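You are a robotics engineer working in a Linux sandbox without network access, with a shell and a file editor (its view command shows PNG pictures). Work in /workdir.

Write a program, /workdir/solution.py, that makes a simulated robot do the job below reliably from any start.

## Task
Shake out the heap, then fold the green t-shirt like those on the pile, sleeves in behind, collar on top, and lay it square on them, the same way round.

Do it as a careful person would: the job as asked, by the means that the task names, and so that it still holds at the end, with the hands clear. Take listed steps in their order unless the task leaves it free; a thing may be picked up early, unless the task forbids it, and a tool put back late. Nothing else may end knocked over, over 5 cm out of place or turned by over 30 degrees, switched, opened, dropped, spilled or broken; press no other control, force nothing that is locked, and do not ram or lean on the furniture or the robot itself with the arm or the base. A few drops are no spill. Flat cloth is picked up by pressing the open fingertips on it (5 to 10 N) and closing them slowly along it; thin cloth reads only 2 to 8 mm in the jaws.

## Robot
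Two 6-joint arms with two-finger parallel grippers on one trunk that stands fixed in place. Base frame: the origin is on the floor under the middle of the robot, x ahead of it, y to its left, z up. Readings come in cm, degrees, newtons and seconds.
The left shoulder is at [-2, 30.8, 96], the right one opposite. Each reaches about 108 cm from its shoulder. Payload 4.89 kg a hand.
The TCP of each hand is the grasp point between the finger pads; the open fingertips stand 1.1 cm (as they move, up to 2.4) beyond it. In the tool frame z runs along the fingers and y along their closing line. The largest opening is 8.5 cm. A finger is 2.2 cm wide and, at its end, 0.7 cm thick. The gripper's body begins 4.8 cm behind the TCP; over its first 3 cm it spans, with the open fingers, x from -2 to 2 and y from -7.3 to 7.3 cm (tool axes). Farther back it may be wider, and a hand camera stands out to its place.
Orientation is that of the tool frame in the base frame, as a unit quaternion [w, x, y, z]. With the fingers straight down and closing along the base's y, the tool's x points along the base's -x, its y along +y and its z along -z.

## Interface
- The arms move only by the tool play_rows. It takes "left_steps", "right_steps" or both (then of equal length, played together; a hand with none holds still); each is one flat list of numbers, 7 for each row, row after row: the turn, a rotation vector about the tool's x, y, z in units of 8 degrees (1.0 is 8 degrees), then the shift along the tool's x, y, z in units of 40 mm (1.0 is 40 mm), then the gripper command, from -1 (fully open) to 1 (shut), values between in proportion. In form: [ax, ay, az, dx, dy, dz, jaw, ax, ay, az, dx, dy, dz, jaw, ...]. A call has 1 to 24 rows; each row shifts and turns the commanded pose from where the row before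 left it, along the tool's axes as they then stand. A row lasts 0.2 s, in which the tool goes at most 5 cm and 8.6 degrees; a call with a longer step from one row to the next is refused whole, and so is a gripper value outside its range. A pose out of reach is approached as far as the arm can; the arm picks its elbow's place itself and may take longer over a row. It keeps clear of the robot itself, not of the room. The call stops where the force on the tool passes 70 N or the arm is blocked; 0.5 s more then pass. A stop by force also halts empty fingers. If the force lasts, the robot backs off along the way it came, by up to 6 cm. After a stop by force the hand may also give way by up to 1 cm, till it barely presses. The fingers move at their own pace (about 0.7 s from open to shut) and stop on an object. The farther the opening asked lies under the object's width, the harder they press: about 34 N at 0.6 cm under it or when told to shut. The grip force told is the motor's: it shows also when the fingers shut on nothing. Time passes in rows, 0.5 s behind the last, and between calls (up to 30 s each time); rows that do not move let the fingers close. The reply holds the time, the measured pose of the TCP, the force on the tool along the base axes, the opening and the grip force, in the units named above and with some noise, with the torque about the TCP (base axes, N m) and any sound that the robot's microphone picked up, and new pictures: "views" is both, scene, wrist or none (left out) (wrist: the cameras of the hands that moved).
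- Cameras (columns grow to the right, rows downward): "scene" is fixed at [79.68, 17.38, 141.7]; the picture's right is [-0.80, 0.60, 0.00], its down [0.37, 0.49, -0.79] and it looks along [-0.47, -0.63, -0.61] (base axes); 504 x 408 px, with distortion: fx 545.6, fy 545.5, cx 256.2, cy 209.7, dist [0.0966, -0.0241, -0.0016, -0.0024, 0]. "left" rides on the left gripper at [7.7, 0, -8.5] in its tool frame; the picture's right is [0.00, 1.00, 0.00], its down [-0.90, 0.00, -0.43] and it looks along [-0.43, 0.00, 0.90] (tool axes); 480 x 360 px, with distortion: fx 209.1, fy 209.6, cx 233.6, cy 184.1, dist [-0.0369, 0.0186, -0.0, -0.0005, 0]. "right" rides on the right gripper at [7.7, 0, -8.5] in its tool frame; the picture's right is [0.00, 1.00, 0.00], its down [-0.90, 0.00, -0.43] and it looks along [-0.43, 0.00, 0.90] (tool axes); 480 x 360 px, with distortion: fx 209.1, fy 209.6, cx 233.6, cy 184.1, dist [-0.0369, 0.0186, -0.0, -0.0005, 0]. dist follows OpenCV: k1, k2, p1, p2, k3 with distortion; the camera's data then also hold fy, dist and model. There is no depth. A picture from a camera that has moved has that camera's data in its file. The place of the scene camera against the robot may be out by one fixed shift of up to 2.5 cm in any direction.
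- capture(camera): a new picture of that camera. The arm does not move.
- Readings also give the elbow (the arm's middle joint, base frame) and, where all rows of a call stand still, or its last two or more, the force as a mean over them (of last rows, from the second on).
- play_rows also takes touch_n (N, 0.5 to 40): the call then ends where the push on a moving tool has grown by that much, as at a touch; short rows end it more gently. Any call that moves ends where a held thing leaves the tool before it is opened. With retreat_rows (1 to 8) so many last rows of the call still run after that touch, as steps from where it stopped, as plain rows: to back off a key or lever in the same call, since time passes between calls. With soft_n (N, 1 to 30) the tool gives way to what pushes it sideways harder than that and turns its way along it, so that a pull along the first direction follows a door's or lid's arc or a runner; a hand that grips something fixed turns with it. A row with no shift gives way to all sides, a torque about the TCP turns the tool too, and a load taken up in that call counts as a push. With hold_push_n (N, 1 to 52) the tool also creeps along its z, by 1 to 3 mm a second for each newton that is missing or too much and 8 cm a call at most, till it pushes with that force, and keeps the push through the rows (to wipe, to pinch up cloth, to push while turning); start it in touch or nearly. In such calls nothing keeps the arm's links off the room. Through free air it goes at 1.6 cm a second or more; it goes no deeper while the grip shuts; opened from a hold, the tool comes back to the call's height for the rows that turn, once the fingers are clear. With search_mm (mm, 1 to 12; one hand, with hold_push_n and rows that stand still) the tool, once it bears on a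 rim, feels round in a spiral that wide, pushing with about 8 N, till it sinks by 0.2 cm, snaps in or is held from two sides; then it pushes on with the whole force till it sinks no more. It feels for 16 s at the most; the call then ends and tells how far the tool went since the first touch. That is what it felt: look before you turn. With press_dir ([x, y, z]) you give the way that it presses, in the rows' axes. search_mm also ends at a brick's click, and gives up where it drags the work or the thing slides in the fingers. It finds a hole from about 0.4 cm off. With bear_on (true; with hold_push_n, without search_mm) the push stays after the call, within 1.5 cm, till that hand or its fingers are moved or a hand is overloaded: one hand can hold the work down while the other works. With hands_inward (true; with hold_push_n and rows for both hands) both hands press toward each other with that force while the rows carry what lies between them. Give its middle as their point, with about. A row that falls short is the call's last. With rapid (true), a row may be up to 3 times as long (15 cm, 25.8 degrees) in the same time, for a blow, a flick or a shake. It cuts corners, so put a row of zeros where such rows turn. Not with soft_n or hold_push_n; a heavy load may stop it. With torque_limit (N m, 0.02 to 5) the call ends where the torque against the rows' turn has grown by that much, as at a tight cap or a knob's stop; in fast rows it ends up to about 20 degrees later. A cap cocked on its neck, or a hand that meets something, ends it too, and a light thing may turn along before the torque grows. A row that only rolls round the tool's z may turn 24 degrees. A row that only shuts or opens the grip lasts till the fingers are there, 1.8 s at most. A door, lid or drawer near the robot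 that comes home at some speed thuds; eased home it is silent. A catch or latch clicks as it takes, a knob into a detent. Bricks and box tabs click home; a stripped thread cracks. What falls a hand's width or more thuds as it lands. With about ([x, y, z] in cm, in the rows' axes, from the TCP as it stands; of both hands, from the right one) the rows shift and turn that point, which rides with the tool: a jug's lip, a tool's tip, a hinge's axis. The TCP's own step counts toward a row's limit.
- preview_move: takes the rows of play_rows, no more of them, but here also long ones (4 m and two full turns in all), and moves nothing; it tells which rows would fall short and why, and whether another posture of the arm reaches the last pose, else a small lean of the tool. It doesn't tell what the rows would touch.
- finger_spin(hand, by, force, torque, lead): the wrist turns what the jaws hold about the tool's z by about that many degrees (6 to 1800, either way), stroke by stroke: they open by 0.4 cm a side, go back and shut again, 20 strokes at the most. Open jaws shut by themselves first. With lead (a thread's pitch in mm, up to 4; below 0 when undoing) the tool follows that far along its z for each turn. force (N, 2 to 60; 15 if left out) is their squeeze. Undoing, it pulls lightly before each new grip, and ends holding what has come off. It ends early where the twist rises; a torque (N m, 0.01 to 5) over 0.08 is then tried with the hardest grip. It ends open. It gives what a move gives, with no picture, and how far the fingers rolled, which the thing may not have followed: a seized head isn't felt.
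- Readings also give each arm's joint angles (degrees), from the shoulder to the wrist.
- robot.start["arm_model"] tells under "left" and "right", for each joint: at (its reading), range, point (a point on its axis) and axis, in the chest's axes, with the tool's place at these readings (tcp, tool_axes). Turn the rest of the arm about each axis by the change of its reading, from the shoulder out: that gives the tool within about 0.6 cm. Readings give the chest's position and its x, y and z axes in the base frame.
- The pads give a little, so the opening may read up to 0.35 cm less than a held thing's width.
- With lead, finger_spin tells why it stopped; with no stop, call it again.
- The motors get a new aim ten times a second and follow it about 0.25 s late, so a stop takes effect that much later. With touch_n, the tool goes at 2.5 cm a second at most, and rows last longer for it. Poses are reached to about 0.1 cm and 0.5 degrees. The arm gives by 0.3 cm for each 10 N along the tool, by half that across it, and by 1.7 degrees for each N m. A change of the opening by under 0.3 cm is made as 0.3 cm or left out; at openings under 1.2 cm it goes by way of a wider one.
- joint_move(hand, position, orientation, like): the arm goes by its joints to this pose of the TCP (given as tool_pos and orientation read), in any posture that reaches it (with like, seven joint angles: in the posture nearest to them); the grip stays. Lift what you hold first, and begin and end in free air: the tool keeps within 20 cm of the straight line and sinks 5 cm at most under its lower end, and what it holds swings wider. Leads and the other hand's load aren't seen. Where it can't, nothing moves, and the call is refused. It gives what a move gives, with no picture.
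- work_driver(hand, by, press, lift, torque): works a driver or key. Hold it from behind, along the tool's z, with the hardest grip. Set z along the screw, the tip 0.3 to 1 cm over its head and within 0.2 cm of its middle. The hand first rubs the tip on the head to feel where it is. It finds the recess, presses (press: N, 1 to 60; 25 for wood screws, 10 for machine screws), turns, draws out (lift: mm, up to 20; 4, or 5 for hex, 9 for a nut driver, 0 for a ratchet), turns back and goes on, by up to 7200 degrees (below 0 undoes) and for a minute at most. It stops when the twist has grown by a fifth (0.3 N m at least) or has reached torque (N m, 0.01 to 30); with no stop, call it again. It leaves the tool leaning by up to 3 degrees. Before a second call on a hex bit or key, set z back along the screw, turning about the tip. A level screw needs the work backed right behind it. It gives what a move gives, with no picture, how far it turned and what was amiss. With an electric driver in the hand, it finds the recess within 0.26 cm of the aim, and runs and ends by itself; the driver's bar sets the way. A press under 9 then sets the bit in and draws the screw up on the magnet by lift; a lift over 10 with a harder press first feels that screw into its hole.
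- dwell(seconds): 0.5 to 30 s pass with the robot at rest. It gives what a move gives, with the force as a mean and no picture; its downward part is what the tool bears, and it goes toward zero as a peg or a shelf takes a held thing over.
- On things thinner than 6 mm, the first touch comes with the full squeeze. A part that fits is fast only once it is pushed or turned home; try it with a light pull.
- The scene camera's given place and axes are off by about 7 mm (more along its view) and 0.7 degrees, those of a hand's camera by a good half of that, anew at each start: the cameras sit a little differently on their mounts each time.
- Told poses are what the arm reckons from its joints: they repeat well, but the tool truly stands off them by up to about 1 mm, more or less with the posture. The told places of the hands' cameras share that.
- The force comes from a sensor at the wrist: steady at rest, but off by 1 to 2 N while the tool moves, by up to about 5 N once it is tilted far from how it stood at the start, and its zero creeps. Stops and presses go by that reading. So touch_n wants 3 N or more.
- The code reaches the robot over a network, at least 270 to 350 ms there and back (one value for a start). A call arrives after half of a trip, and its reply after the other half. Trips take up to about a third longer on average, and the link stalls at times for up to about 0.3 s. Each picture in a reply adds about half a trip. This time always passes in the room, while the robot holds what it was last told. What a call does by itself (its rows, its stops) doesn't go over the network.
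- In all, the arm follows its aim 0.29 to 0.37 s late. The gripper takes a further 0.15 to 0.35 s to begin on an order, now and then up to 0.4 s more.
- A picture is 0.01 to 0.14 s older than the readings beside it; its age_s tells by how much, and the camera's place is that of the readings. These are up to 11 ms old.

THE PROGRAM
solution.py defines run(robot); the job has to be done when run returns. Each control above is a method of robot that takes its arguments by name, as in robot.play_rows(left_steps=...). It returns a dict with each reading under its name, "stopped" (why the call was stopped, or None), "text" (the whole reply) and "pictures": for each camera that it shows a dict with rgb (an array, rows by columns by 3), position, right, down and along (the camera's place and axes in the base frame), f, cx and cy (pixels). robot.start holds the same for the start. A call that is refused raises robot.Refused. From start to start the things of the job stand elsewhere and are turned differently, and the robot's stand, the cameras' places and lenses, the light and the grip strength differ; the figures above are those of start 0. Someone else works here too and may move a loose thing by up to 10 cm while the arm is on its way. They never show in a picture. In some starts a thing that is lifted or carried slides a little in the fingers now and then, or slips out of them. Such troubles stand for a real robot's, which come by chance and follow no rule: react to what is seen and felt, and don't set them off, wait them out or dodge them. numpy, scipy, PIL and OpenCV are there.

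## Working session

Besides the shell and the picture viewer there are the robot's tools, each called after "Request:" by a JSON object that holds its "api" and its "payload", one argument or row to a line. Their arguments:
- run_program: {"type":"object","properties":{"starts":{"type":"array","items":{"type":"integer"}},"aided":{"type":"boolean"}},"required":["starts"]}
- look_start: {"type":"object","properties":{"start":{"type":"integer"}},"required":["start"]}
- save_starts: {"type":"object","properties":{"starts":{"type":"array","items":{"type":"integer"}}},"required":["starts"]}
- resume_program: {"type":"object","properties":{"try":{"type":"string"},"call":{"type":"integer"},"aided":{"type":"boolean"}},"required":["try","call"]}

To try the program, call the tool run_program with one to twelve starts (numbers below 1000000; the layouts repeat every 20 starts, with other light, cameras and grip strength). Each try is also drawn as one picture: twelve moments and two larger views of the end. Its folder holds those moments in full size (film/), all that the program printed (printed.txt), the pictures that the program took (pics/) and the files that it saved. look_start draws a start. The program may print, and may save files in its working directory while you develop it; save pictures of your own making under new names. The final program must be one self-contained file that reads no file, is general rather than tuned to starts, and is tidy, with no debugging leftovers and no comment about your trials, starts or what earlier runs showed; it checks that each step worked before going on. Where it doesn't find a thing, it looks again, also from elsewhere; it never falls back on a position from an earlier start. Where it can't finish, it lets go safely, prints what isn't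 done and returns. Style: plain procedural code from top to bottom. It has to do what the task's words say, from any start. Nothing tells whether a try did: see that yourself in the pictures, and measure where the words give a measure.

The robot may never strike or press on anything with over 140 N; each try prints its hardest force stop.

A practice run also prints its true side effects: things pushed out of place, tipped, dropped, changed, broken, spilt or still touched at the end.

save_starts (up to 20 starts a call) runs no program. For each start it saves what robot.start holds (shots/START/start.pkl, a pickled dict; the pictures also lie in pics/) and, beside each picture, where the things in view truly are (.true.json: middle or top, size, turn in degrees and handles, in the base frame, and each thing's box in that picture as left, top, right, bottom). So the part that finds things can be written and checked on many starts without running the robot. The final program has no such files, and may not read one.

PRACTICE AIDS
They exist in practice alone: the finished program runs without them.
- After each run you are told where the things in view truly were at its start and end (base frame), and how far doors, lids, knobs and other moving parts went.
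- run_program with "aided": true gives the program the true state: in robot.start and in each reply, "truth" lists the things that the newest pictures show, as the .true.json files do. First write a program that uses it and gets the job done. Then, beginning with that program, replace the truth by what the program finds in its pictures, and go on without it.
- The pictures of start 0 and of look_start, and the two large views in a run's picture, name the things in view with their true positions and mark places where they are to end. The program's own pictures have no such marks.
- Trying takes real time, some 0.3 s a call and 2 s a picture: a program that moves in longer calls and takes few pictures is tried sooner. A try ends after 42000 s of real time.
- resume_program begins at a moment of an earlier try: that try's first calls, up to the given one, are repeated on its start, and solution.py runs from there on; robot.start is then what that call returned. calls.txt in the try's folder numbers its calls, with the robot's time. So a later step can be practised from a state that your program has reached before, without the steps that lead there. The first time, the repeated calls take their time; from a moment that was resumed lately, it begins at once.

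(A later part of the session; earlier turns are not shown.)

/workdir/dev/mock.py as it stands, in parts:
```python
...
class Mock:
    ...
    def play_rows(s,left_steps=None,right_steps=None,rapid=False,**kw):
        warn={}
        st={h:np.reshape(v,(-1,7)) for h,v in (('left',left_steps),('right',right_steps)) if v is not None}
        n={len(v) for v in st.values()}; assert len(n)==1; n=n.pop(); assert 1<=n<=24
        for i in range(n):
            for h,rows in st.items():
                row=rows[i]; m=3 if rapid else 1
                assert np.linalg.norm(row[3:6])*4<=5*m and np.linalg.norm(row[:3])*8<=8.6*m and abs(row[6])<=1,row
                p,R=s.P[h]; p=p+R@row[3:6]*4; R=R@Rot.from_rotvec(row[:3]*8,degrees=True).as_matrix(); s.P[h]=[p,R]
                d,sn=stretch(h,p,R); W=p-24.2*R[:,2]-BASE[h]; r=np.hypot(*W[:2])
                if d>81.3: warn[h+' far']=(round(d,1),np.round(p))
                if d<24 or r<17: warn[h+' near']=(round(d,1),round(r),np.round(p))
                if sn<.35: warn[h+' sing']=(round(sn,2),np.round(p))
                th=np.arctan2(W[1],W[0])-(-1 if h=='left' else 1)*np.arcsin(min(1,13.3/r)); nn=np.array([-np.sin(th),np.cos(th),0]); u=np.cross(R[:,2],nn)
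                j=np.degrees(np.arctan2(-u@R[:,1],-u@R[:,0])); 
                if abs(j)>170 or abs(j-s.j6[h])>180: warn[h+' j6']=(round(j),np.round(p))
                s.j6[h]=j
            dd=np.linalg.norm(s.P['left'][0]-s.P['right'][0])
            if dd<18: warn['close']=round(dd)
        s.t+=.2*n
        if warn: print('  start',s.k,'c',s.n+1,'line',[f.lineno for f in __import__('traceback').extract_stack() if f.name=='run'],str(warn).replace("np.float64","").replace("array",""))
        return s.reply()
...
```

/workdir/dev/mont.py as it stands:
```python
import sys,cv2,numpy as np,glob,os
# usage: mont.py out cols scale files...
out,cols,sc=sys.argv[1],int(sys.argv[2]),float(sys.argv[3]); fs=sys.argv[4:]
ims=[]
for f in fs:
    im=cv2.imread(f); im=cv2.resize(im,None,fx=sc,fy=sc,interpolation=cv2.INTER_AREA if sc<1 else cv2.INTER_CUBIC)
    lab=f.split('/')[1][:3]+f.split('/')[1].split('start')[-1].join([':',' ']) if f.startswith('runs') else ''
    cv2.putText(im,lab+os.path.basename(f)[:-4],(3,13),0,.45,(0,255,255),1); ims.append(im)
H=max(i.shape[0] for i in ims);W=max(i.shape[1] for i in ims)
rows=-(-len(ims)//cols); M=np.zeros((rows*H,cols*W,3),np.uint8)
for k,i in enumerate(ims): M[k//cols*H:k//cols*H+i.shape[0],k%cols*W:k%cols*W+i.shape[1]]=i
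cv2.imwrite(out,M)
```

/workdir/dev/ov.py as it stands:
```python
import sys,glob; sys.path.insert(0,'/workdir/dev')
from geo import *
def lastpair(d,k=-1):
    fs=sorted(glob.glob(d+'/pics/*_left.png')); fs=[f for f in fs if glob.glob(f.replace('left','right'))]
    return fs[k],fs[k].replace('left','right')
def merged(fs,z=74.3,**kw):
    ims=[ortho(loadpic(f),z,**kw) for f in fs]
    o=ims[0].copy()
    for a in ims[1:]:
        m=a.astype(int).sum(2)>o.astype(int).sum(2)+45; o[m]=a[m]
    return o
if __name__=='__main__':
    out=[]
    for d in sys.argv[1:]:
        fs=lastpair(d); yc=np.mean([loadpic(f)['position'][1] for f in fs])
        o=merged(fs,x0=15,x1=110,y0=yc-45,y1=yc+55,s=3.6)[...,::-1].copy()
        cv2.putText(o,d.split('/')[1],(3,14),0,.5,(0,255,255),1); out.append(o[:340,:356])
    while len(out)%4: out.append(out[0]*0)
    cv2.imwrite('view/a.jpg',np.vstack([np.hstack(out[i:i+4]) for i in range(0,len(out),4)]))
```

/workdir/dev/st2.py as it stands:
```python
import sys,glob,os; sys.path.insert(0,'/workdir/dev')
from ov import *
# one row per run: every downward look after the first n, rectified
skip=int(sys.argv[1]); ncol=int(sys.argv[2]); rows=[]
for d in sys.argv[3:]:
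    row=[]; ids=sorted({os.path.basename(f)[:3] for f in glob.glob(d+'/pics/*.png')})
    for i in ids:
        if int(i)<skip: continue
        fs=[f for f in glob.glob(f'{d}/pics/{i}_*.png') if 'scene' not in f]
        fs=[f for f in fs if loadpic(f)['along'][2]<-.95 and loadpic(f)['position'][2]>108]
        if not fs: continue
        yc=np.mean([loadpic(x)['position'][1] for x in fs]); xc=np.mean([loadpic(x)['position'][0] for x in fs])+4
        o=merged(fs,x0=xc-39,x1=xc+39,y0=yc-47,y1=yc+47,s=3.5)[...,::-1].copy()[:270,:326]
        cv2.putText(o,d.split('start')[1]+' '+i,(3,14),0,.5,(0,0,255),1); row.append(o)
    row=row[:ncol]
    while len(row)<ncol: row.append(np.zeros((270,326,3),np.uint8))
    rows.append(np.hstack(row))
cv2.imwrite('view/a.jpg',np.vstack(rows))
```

Request:
{"api": "run_program", "payload": {
  "starts": [1,11,12,14,15,9,6,7,3,18,0,19],
  "aided": true
}}

```text
start 1: the program ran to its end; ended at 95 s after 38 calls; force stops 0; side effects: none; picture: runs/011_start1/film.png
truly, at the start (base frame, cm): green t-shirt middle [77.7, -8.1, 78.1], its own corners (two of the hem, then the upper outer ends) [[90.8, -6.9, 74.3], [76.3, -10.7, 74.2], [86.3, 3.3, 74.2], [86.8, -14.0, 74.1]], the middle of its top edge [64.5, -6.9, 74.8], 13% lying open; folded green t-shirt middle [63.9, 58.4, 77.8], turned -75.0 degrees
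truly, at the end (base frame, cm): green t-shirt middle [77.6, -8.1, 78.0], its own corners (two of the hem, then the upper outer ends) [[90.8, -6.9, 74.3], [76.3, -10.7, 74.2], [86.3, 3.3, 74.8], [86.8, -14.0, 74.1]], the middle of its top edge [64.5, -6.9, 74.8], 13% lying open

start 11: the program ran to its end; ended at 80 s after 36 calls; force stops 0; side effects: none; picture: runs/011_start11/film.png
truly, at the start (base frame, cm): green t-shirt middle [60.8, 13.3, 78.1], its own corners (two of the hem, then the upper outer ends) [[73.5, 16.9, 74.3], [59.9, 10.5, 74.2], [67.2, 26.1, 74.2], [70.8, 9.2, 74.1]], the middle of its top edge [47.5, 12.2, 74.8], 13% lying open
truly, at the end (base frame, cm): green t-shirt middle [60.8, 13.4, 78.0], its own corners (two of the hem, then the upper outer ends) [[73.5, 16.9, 74.3], [59.9, 10.5, 74.2], [67.3, 25.9, 75.0], [70.8, 9.2, 74.1]], the middle of its top edge [47.5, 12.2, 74.8], 13% lying open

start 12: the program ran to its end; ended at 64 s after 34 calls; force stops 0; side effects: none; picture: runs/011_start12/film.png
truly, at the start (base frame, cm): green t-shirt middle [62.9, -19.6, 78.1], its own corners (two of the hem, then the upper outer ends) [[76.1, -20.2, 74.3], [61.3, -22.0, 74.2], [73.0, -9.4, 74.1], [71.2, -26.6, 74.1]], the middle of its top edge [50.0, -16.6, 74.8], 13% lying open
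truly, at the end (base frame, cm): green t-shirt middle [62.9, -19.6, 78.0], its own corners (two of the hem, then the upper outer ends) [[76.1, -20.2, 74.3], [61.3, -22.0, 74.2], [72.8, -9.9, 74.7], [71.2, -26.6, 74.1]], the middle of its top edge [50.0, -16.6, 74.8], 13% lying open

start 14: the program ran to its end; ended at 83 s after 36 calls; force stops 0; side effects: none; picture: runs/011_start14/film.png
truly, at the start (base frame, cm): green t-shirt middle [59.5, -4.2, 78.1], its own corners (two of the hem, then the upper outer ends) [[72.5, -6.7, 74.3], [57.5, -6.3, 74.2], [71.0, 4.3, 74.1], [66.7, -12.4, 74.1]], the middle of its top edge [47.2, 0.7, 74.8], 13% lying open
truly, at the end (base frame, cm): green t-shirt middle [59.5, -4.2, 78.0], its own corners (two of the hem, then the upper outer ends) [[72.5, -6.7, 74.3], [57.5, -6.3, 74.2], [71.0, 3.7, 74.1], [66.7, -12.4, 74.1]], the middle of its top edge [47.2, 0.7, 74.8], 13% lying open

start 15: the program ran to its end; ended at 86 s after 36 calls; force stops 0; side effects: none; picture: runs/011_start15/film.png
truly, at the start (base frame, cm): green t-shirt middle [63.3, 7.2, 78.1], its own corners (two of the hem, then the upper outer ends) [[76.2, 4.9, 74.3], [61.3, 5.0, 74.2], [74.5, 16.0, 74.2], [70.6, -0.8, 74.1]], the middle of its top edge [50.8, 11.8, 74.8], 13% lying open
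truly, at the end (base frame, cm): green t-shirt middle [63.3, 7.2, 78.1], its own corners (two of the hem, then the upper outer ends) [[76.2, 4.9, 74.3], [61.3, 5.0, 74.2], [74.3, 16.0, 74.2], [70.6, -0.8, 74.1]], the middle of its top edge [50.8, 11.8, 74.8], 13% lying open

start 9: the program ran to its end; ended at 103 s after 42 calls; force stops 0; side effects: none; picture: runs/011_start9/film.png
truly, at the start (base frame, cm): green t-shirt middle [51.3, -4.8, 78.1], its own corners (two of the hem, then the upper outer ends) [[63.8, -8.9, 74.3], [49.0, -6.7, 74.2], [63.7, 2.3, 74.1], [57.4, -13.8, 74.1]], the middle of its top edge [39.6, 1.5, 74.8], 13% lying open
truly, at the end (base frame, cm): green t-shirt middle [51.3, -4.8, 78.1], its own corners (two of the hem, then the upper outer ends) [[63.8, -8.9, 74.3], [49.0, -6.7, 74.2], [63.2, 2.1, 74.1], [57.4, -13.8, 74.1]], the middle of its top edge [39.6, 1.5, 74.8], 13% lying open

start 6: the program ran to its end; ended at 83 s after 36 calls; force stops 0; side effects: none; picture: runs/011_start6/film.png
truly, at the start (base frame, cm): green t-shirt middle [61.1, 2.9, 78.1], its own corners (two of the hem, then the upper outer ends) [[74.0, 0.6, 74.3], [59.1, 0.7, 74.2], [72.3, 11.7, 74.1], [68.4, -5.1, 74.1]], the middle of its top edge [48.6, 7.5, 74.8], 13% lying open
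truly, at the end (base frame, cm): green t-shirt middle [61.1, 3.0, 78.0], its own corners (two of the hem, then the upper outer ends) [[74.0, 0.7, 74.3], [59.1, 0.7, 74.2], [72.6, 12.0, 74.8], [68.4, -5.1, 74.1]], the middle of its top edge [48.6, 7.5, 74.8], 13% lying open

start 7: the program ran to its end; ended at 72 s after 36 calls; force stops 0; side effects: none; picture: runs/011_start7/film.png
truly, at the start (base frame, cm): green t-shirt middle [61.6, 6.7, 78.1], its own corners (two of the hem, then the upper outer ends) [[74.7, 8.5, 74.3], [60.4, 4.0, 74.2], [69.7, 18.5, 74.2], [71.1, 1.3, 74.1]], the middle of its top edge [48.4, 7.2, 74.8], 13% lying open
truly, at the end (base frame, cm): green t-shirt middle [61.6, 6.7, 78.0], its own corners (two of the hem, then the upper outer ends) [[74.7, 8.5, 74.3], [60.4, 4.0, 74.2], [69.6, 18.7, 74.5], [71.1, 1.3, 74.1]], the middle of its top edge [48.4, 7.2, 74.8], 13% lying open

start 3: the program ran to its end; ended at 78 s after 36 calls; force stops 0; side effects: none; picture: runs/011_start3/film.png
truly, at the start (base frame, cm): green t-shirt middle [56.8, 19.2, 78.1], its own corners (two of the hem, then the upper outer ends) [[68.8, 13.9, 74.3], [54.3, 17.6, 74.2], [69.8, 25.0, 74.1], [61.9, 9.7, 74.1]], the middle of its top edge [45.8, 26.8, 74.8], 13% lying open; folded green t-shirt middle [49.7, 80.0, 77.8], turned -77.0 degrees
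truly, at the end (base frame, cm): green t-shirt middle [56.8, 19.3, 78.0], its own corners (two of the hem, then the upper outer ends) [[68.8, 13.9, 74.3], [54.3, 17.6, 74.2], [70.8, 25.6, 74.1], [61.9, 9.7, 74.1]], the middle of its top edge [45.8, 26.8, 74.8], 13% lying open

start 18: the program ran to its end; ended at 92 s after 40 calls; force stops 0; side effects: none; picture: runs/011_start18/film.png
truly, at the start (base frame, cm): green t-shirt middle [64.5, -12.3, 78.1], its own corners (two of the hem, then the upper outer ends) [[76.7, -17.2, 74.3], [62.1, -14.0, 74.2], [77.4, -6.1, 74.2], [70.0, -21.6, 74.1]], the middle of its top edge [53.3, -5.1, 74.8], 13% lying open
truly, at the end (base frame, cm): green t-shirt middle [64.5, -12.3, 78.1], its own corners (two of the hem, then the upper outer ends) [[76.7, -17.2, 74.3], [62.1, -14.0, 74.2], [77.8, -5.7, 74.3], [70.0, -21.6, 74.1]], the middle of its top edge [53.3, -5.1, 74.8], 13% lying open

start 0: the program ran to its end; ended at 68 s after 34 calls; force stops 0; side effects: none; picture: runs/011_start0/film.png
truly, at the start (base frame, cm): green t-shirt middle [56.3, -37.7, 78.1], its own corners (two of the hem, then the upper outer ends) [[69.4, -39.4, 74.3], [54.5, -39.9, 74.2], [67.2, -28.4, 74.2], [64.0, -45.4, 74.1]], the middle of its top edge [43.7, -33.6, 74.7], 13% lying open
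truly, at the end (base frame, cm): green t-shirt middle [56.3, -37.6, 78.0], its own corners (two of the hem, then the upper outer ends) [[69.4, -39.4, 74.3], [54.5, -39.9, 74.2], [66.8, -28.8, 74.1], [64.0, -45.4, 74.1]], the middle of its top edge [43.7, -33.6, 74.7], 13% lying open

start 19: the program ran to its end; ended at 79 s after 36 calls; force stops 0; side effects: none; picture: runs/011_start19/film.png
truly, at the start (base frame, cm): green t-shirt middle [58.2, -0.6, 78.1], its own corners (two of the hem, then the upper outer ends) [[71.1, 2.3, 74.3], [57.2, -3.4, 74.2], [65.3, 11.8, 74.2], [68.0, -5.2, 74.1]], the middle of its top edge [45.0, -1.1, 74.8], 13% lying open
truly, at the end (base frame, cm): green t-shirt middle [58.2, -0.5, 78.0], its own corners (two of the hem, then the upper outer ends) [[71.1, 2.3, 74.3], [57.2, -3.4, 74.2], [65.1, 11.3, 74.8], [68.0, -5.2, 74.1]], the middle of its top edge [45.0, -1.1, 74.8], 13% lying open
```

```bash
cd /workdir; cat runs/011_*/log.txt | grep -E "RES|mid" | sed 's/np.float64//g' | sort -k6,6n -s | cut -c1-170
```

```text
RES 0 i 0 mode 0 (0.39, 34.1) up (0.39, 33.7) t 12.1
  mid (0.39, 33.6)
  mid (0.47, 10.0)
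RES 1 i 5 mode 0 (0.43, 32.7) up (0.43, 32.5) t 89.5
RES 11 i 1 mode 0 (0.41, 29.9) up (0.41, 29.9) t 29.5
  mid (0.41, 29.2)
RES 12 i 0 mode 0 (0.43, 24.7) up (0.43, 24.5) t 10.3
  mid (0.43, 24.9)
  mid (0.4, 44.9)
RES 14 i 4 mode 0 (0.4, 45.3) up (0.4, 45.0) t 58.3
RES 15 i 3 mode 0 (0.4, 32.3) up (0.4, 31.6) t 59.1
  mid (0.4, 31.6)
RES 18 i 0 mode 0 (0.45, 35.9) up (0.45, 36.4) t 11.7
  mid (0.59, 8.6)
  mid (0.43, 21.0)
RES 19 i 5 mode 0 (0.48, 4.6) R0 (0.43, 7.1) (0.41, 21.2) up (0.41, 20.4) t 73.2
RES 3 i 3 mode 0 (0.43, 19.9) up (0.43, 19.0) t 50.4
  mid (0.4, 19.7)
RES 6 i 0 mode 0 (0.41, 44.7) up (0.41, 44.4) t 12.5
  mid (0.43, 44.4)
  mid (0.48, 14.1)
RES 7 i 5 mode 0 (3.16, 0.6) R0 (0.48, 10.1) (0.44, 21.0) up (0.44, 21.2) t 67.1
RES 9 i 3 mode 0 (0.43, 11.0) R0 (0.43, 11.5) (0.43, 11.3) R1 (0.76, 0.8) (0.41, 32.1) up (0.41, 32.0) t 77.2
  mid (0.36, 35.9)
RES 0 i 1 mode 1 (0.39, 33.8) up (0.39, 33.8) t 22.7
RES 1 i 0 mode 1 (0.47, 9.3) R1 (0.76, 0.3) (0.4, 28.8) up (0.4, 29.0) t 20.0
RES 11 i 2 mode 1 (0.41, 29.9) up (0.41, 30.0) t 39.9
RES 12 i 1 mode 1 (0.43, 24.9) up (0.43, 24.7) t 21.6
RES 14 i 5 mode 1 (0.48, 13.7) R1 (0.8, 0.9) (0.4, 36.5) up (0.4, 36.5) t 77.5
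RES 15 i 4 mode 1 (0.4, 32.3) up (0.4, 32.3) t 69.4
RES 18 i 1 mode 1 (0.59, 9.8) R1 (0.91, 1.2) (0.49, 24.0) up (0.49, 22.9) t 30.6
RES 19 i 0 mode 1 (0.48, 19.8) up (0.43, 20.8) t 11.5
RES 3 i 4 mode 1 (0.43, 19.7) up (0.43, 20.7) t 62.1
RES 6 i 1 mode 1 (0.35, 45.2) up (0.35, 44.3) t 24.1
RES 7 i 0 mode 1 (0.48, 20.3) up (0.44, 20.8) t 9.6
RES 9 i 4 mode 1 (0.36, 35.7) up (0.36, 35.9) t 87.5
RES 0 i 2 mode 2 (0.39, 33.6) up (0.39, 33.7) t 34.0
RES 1 i 1 mode 2 (0.47, 10.0) R2 (1.48, 0.1) (0.4, 32.6) up (0.4, 32.7) t 44.2
RES 11 i 3 mode 2 (0.41, 29.2) up (0.41, 29.8) t 55.8
RES 12 i 2 mode 2 (0.43, 24.9) up (0.43, 24.6) t 32.1
RES 14 i 0 mode 2 (0.4, 44.9) up (0.4, 45.3) t 10.6
RES 15 i 5 mode 2 (0.4, 31.6) up (0.4, 31.4) t 80.8
RES 18 i 2 mode 2 (0.59, 8.6) R2 (1.5, 0.1) (0.59, 7.3) R0 (0.56, 14.6) (0.49, 35.3) up (0.49, 35.8) t 56.5
RES 19 i 1 mode 2 (0.43, 21.0) up (0.43, 21.1) t 24.6
RES 3 i 5 mode 2 (0.4, 19.7) up (0.4, 20.1) t 73.0
RES 6 i 2 mode 2 (0.43, 44.4) up (0.43, 45.0) t 35.1
RES 7 i 1 mode 2 (0.48, 14.1) up (0.48, 13.6) t 19.5
RES 9 i 5 mode 2 (0.36, 35.9) up (0.36, 36.0) t 98.3
RES 0 i 3 mode 3 (0.39, 34.0) up (0.39, 33.5) t 43.1
RES 1 i 2 mode 3 (0.43, 32.8) up (0.4, 32.4) t 53.8
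RES 11 i 4 mode 3 (0.41, 29.7) up (0.41, 29.9) t 65.6
RES 12 i 3 mode 3 (0.43, 24.6) up (0.43, 24.7) t 40.5
RES 14 i 1 mode 3 (0.4, 44.6) up (0.4, 45.4) t 20.0
RES 15 i 0 mode 3 (0.44, 31.8) up (0.44, 31.6) t 11.4
RES 18 i 3 mode 3 (0.45, 34.2) up (0.45, 34.7) t 65.5
RES 19 i 2 mode 3 (0.41, 20.9) up (0.41, 20.8) t 34.8
RES 3 i 0 mode 3 (0.49, 19.7) up (0.49, 20.1) t 11.8
RES 6 i 3 mode 3 (0.41, 44.8) up (0.41, 44.6) t 48.8
RES 7 i 2 mode 3 (0.44, 21.0) up (0.44, 20.8) t 28.8
RES 9 i 0 mode 3 (0.36, 35.9) up (0.36, 35.9) t 13.0
RES 0 i 4 mode 4 (0.39, 34.0) up (0.39, 33.9) t 52.4
RES 1 i 3 mode 4 (0.43, 21.0) up (0.47, 21.7) t 63.0
RES 11 i 5 mode 4 (0.41, 30.3) up (0.41, 29.3) t 74.5
RES 12 i 4 mode 4 (0.43, 24.8) up (0.43, 24.7) t 50.0
RES 14 i 2 mode 4 (0.4, 45.2) up (0.4, 45.0) t 34.2
RES 15 i 1 mode 4 (0.6, 3.5) R1 (0.96, 0.1) (0.4, 32.2) up (0.4, 31.8) t 28.7
RES 18 i 4 mode 4 (0.45, 35.7) up (0.45, 36.0) t 77.6
RES 19 i 3 mode 4 (0.41, 20.4) up (0.41, 20.8) t 44.3
RES 3 i 1 mode 4 (0.43, 19.8) up (0.4, 20.1) t 21.3
RES 6 i 4 mode 4 (0.52, 9.2) R1 (0.84, 0.3) (0.41, 44.7) up (0.41, 45.3) t 65.1
RES 7 i 3 mode 4 (0.44, 21.1) up (0.44, 21.2) t 42.1
RES 9 i 1 mode 4 (0.41, 35.7) up (0.41, 36.5) t 22.1
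RES 0 i 5 mode 5 (0.39, 33.6) up (0.39, 33.5) t 61.9
RES 1 i 4 mode 5 (0.43, 32.6) up (0.43, 32.8) t 72.7
RES 11 i 0 mode 5 (0.68, 3.6) R2 (1.48, 0.1) (0.41, 30.2) up (0.41, 29.9) t 19.0
RES 12 i 5 mode 5 (0.43, 25.0) up (0.43, 24.8) t 58.7
RES 14 i 3 mode 5 (0.4, 44.8) up (0.4, 44.7) t 47.9
RES 15 i 2 mode 5 (0.44, 31.9) up (0.44, 31.5) t 42.5
RES 18 i 5 mode 5 (0.38, 33.8) up (0.38, 33.7) t 86.7
RES 19 i 4 mode 5 (0.41, 20.4) up (0.41, 20.5) t 52.9
RES 3 i 2 mode 5 (0.49, 11.7) R2 (1.49, 0.1) (0.43, 19.8) up (0.43, 19.7) t 35.2
RES 6 i 5 mode 5 (0.41, 44.9) up (0.41, 44.8) t 78.7
RES 7 i 4 mode 5 (0.44, 21.0) up (0.44, 20.4) t 51.0
RES 9 i 2 mode 5 (0.56, 3.1) R2 (1.55, 0.0) (0.48, 8.0) R0 (0.43, 9.8) (0.41, 35.8) up (0.41, 36.3) t 50.2
```

```bash
cd /workdir; python3 dev/mont.py view/a.jpg 6 0.55 $(for k in 0 1 3 6 9 11 12 14 15 16 18 19; do ls runs/008_start$k/pics/001_{left,right}.png; done); python3 dev/mont.py view/b.jpg 4 0.8 $(for k in 0 1 3 6 9 11 12 14 15 16 18 19; do ls runs/008_start$k/pics/00[3-5]_left.png | tail -1; done)
```

```text
(no output)
```

View /workdir/view/a.jpg

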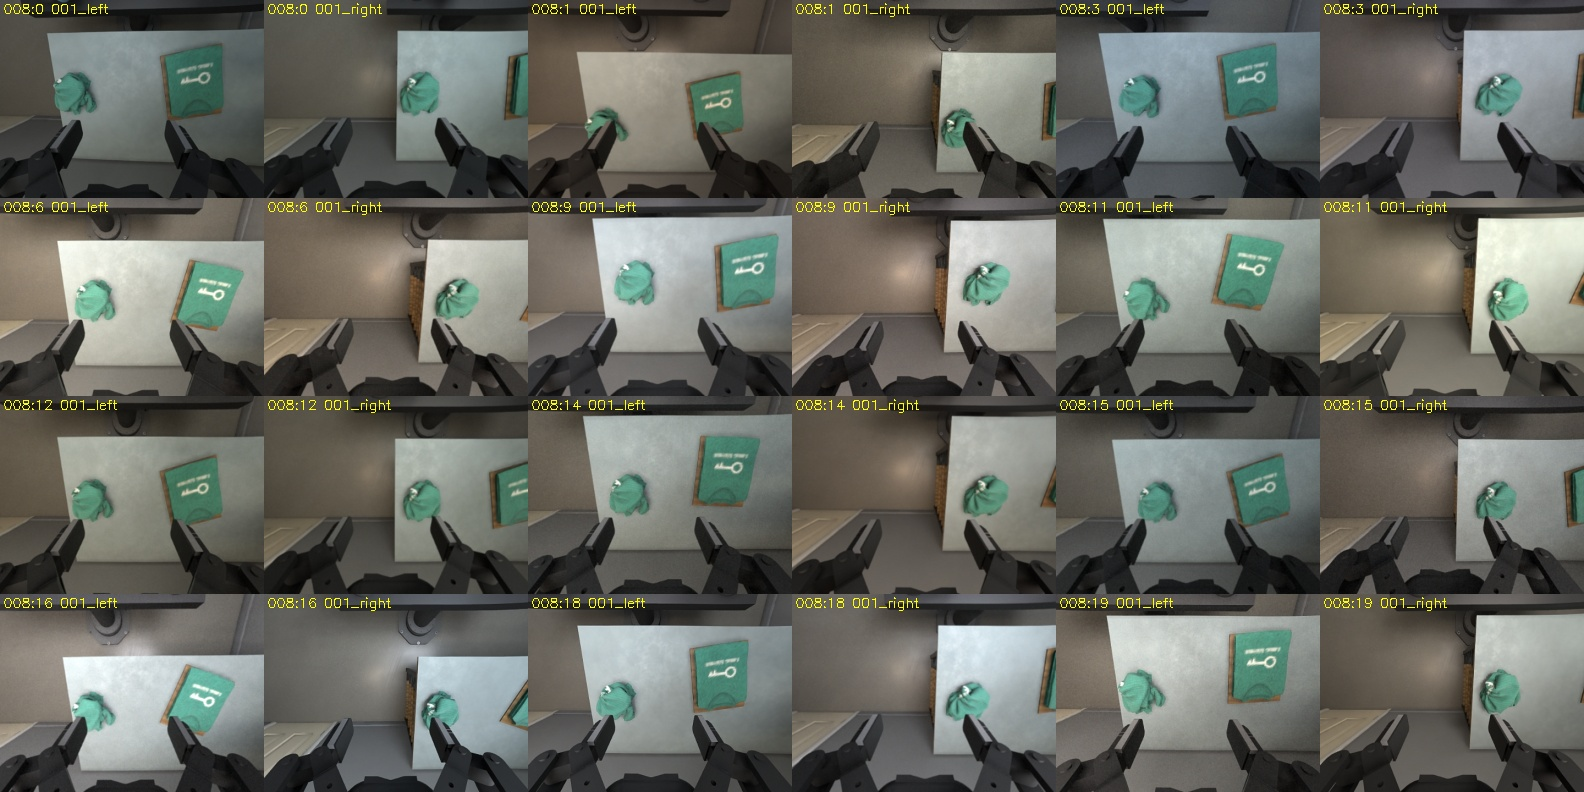

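View /workdir/view/b.jpg

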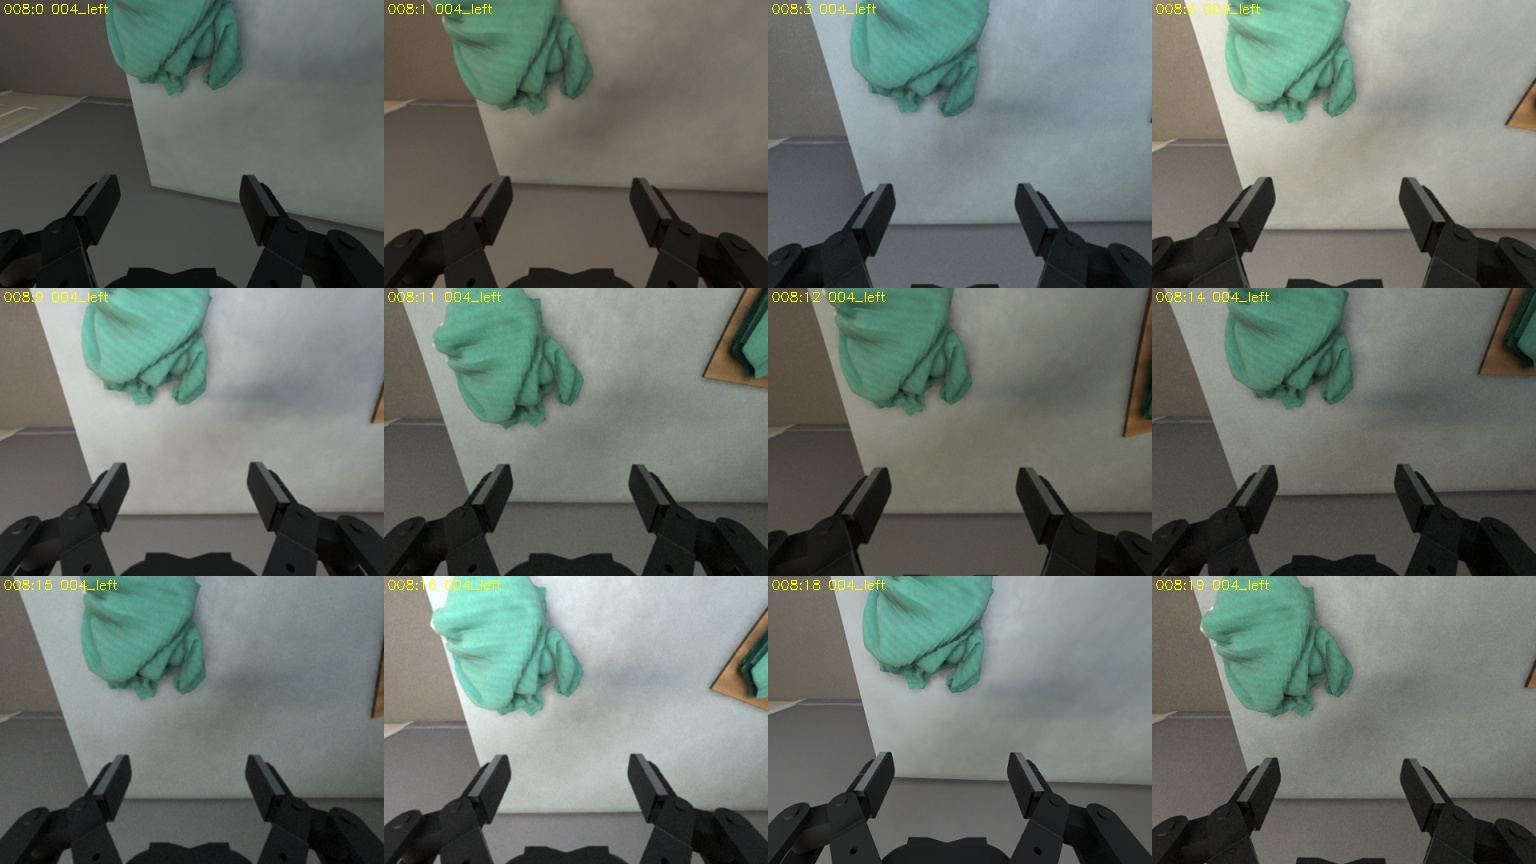

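```bash
cd /workdir; python3 dev/st2.py 16 4 runs/008_start{0,1,3,6,9,12}; cp view/a.jpg view/b.jpg; python3 dev/st2.py 16 4 runs/008_start{14,15,16,18,19}
```

```text
(no output)
```

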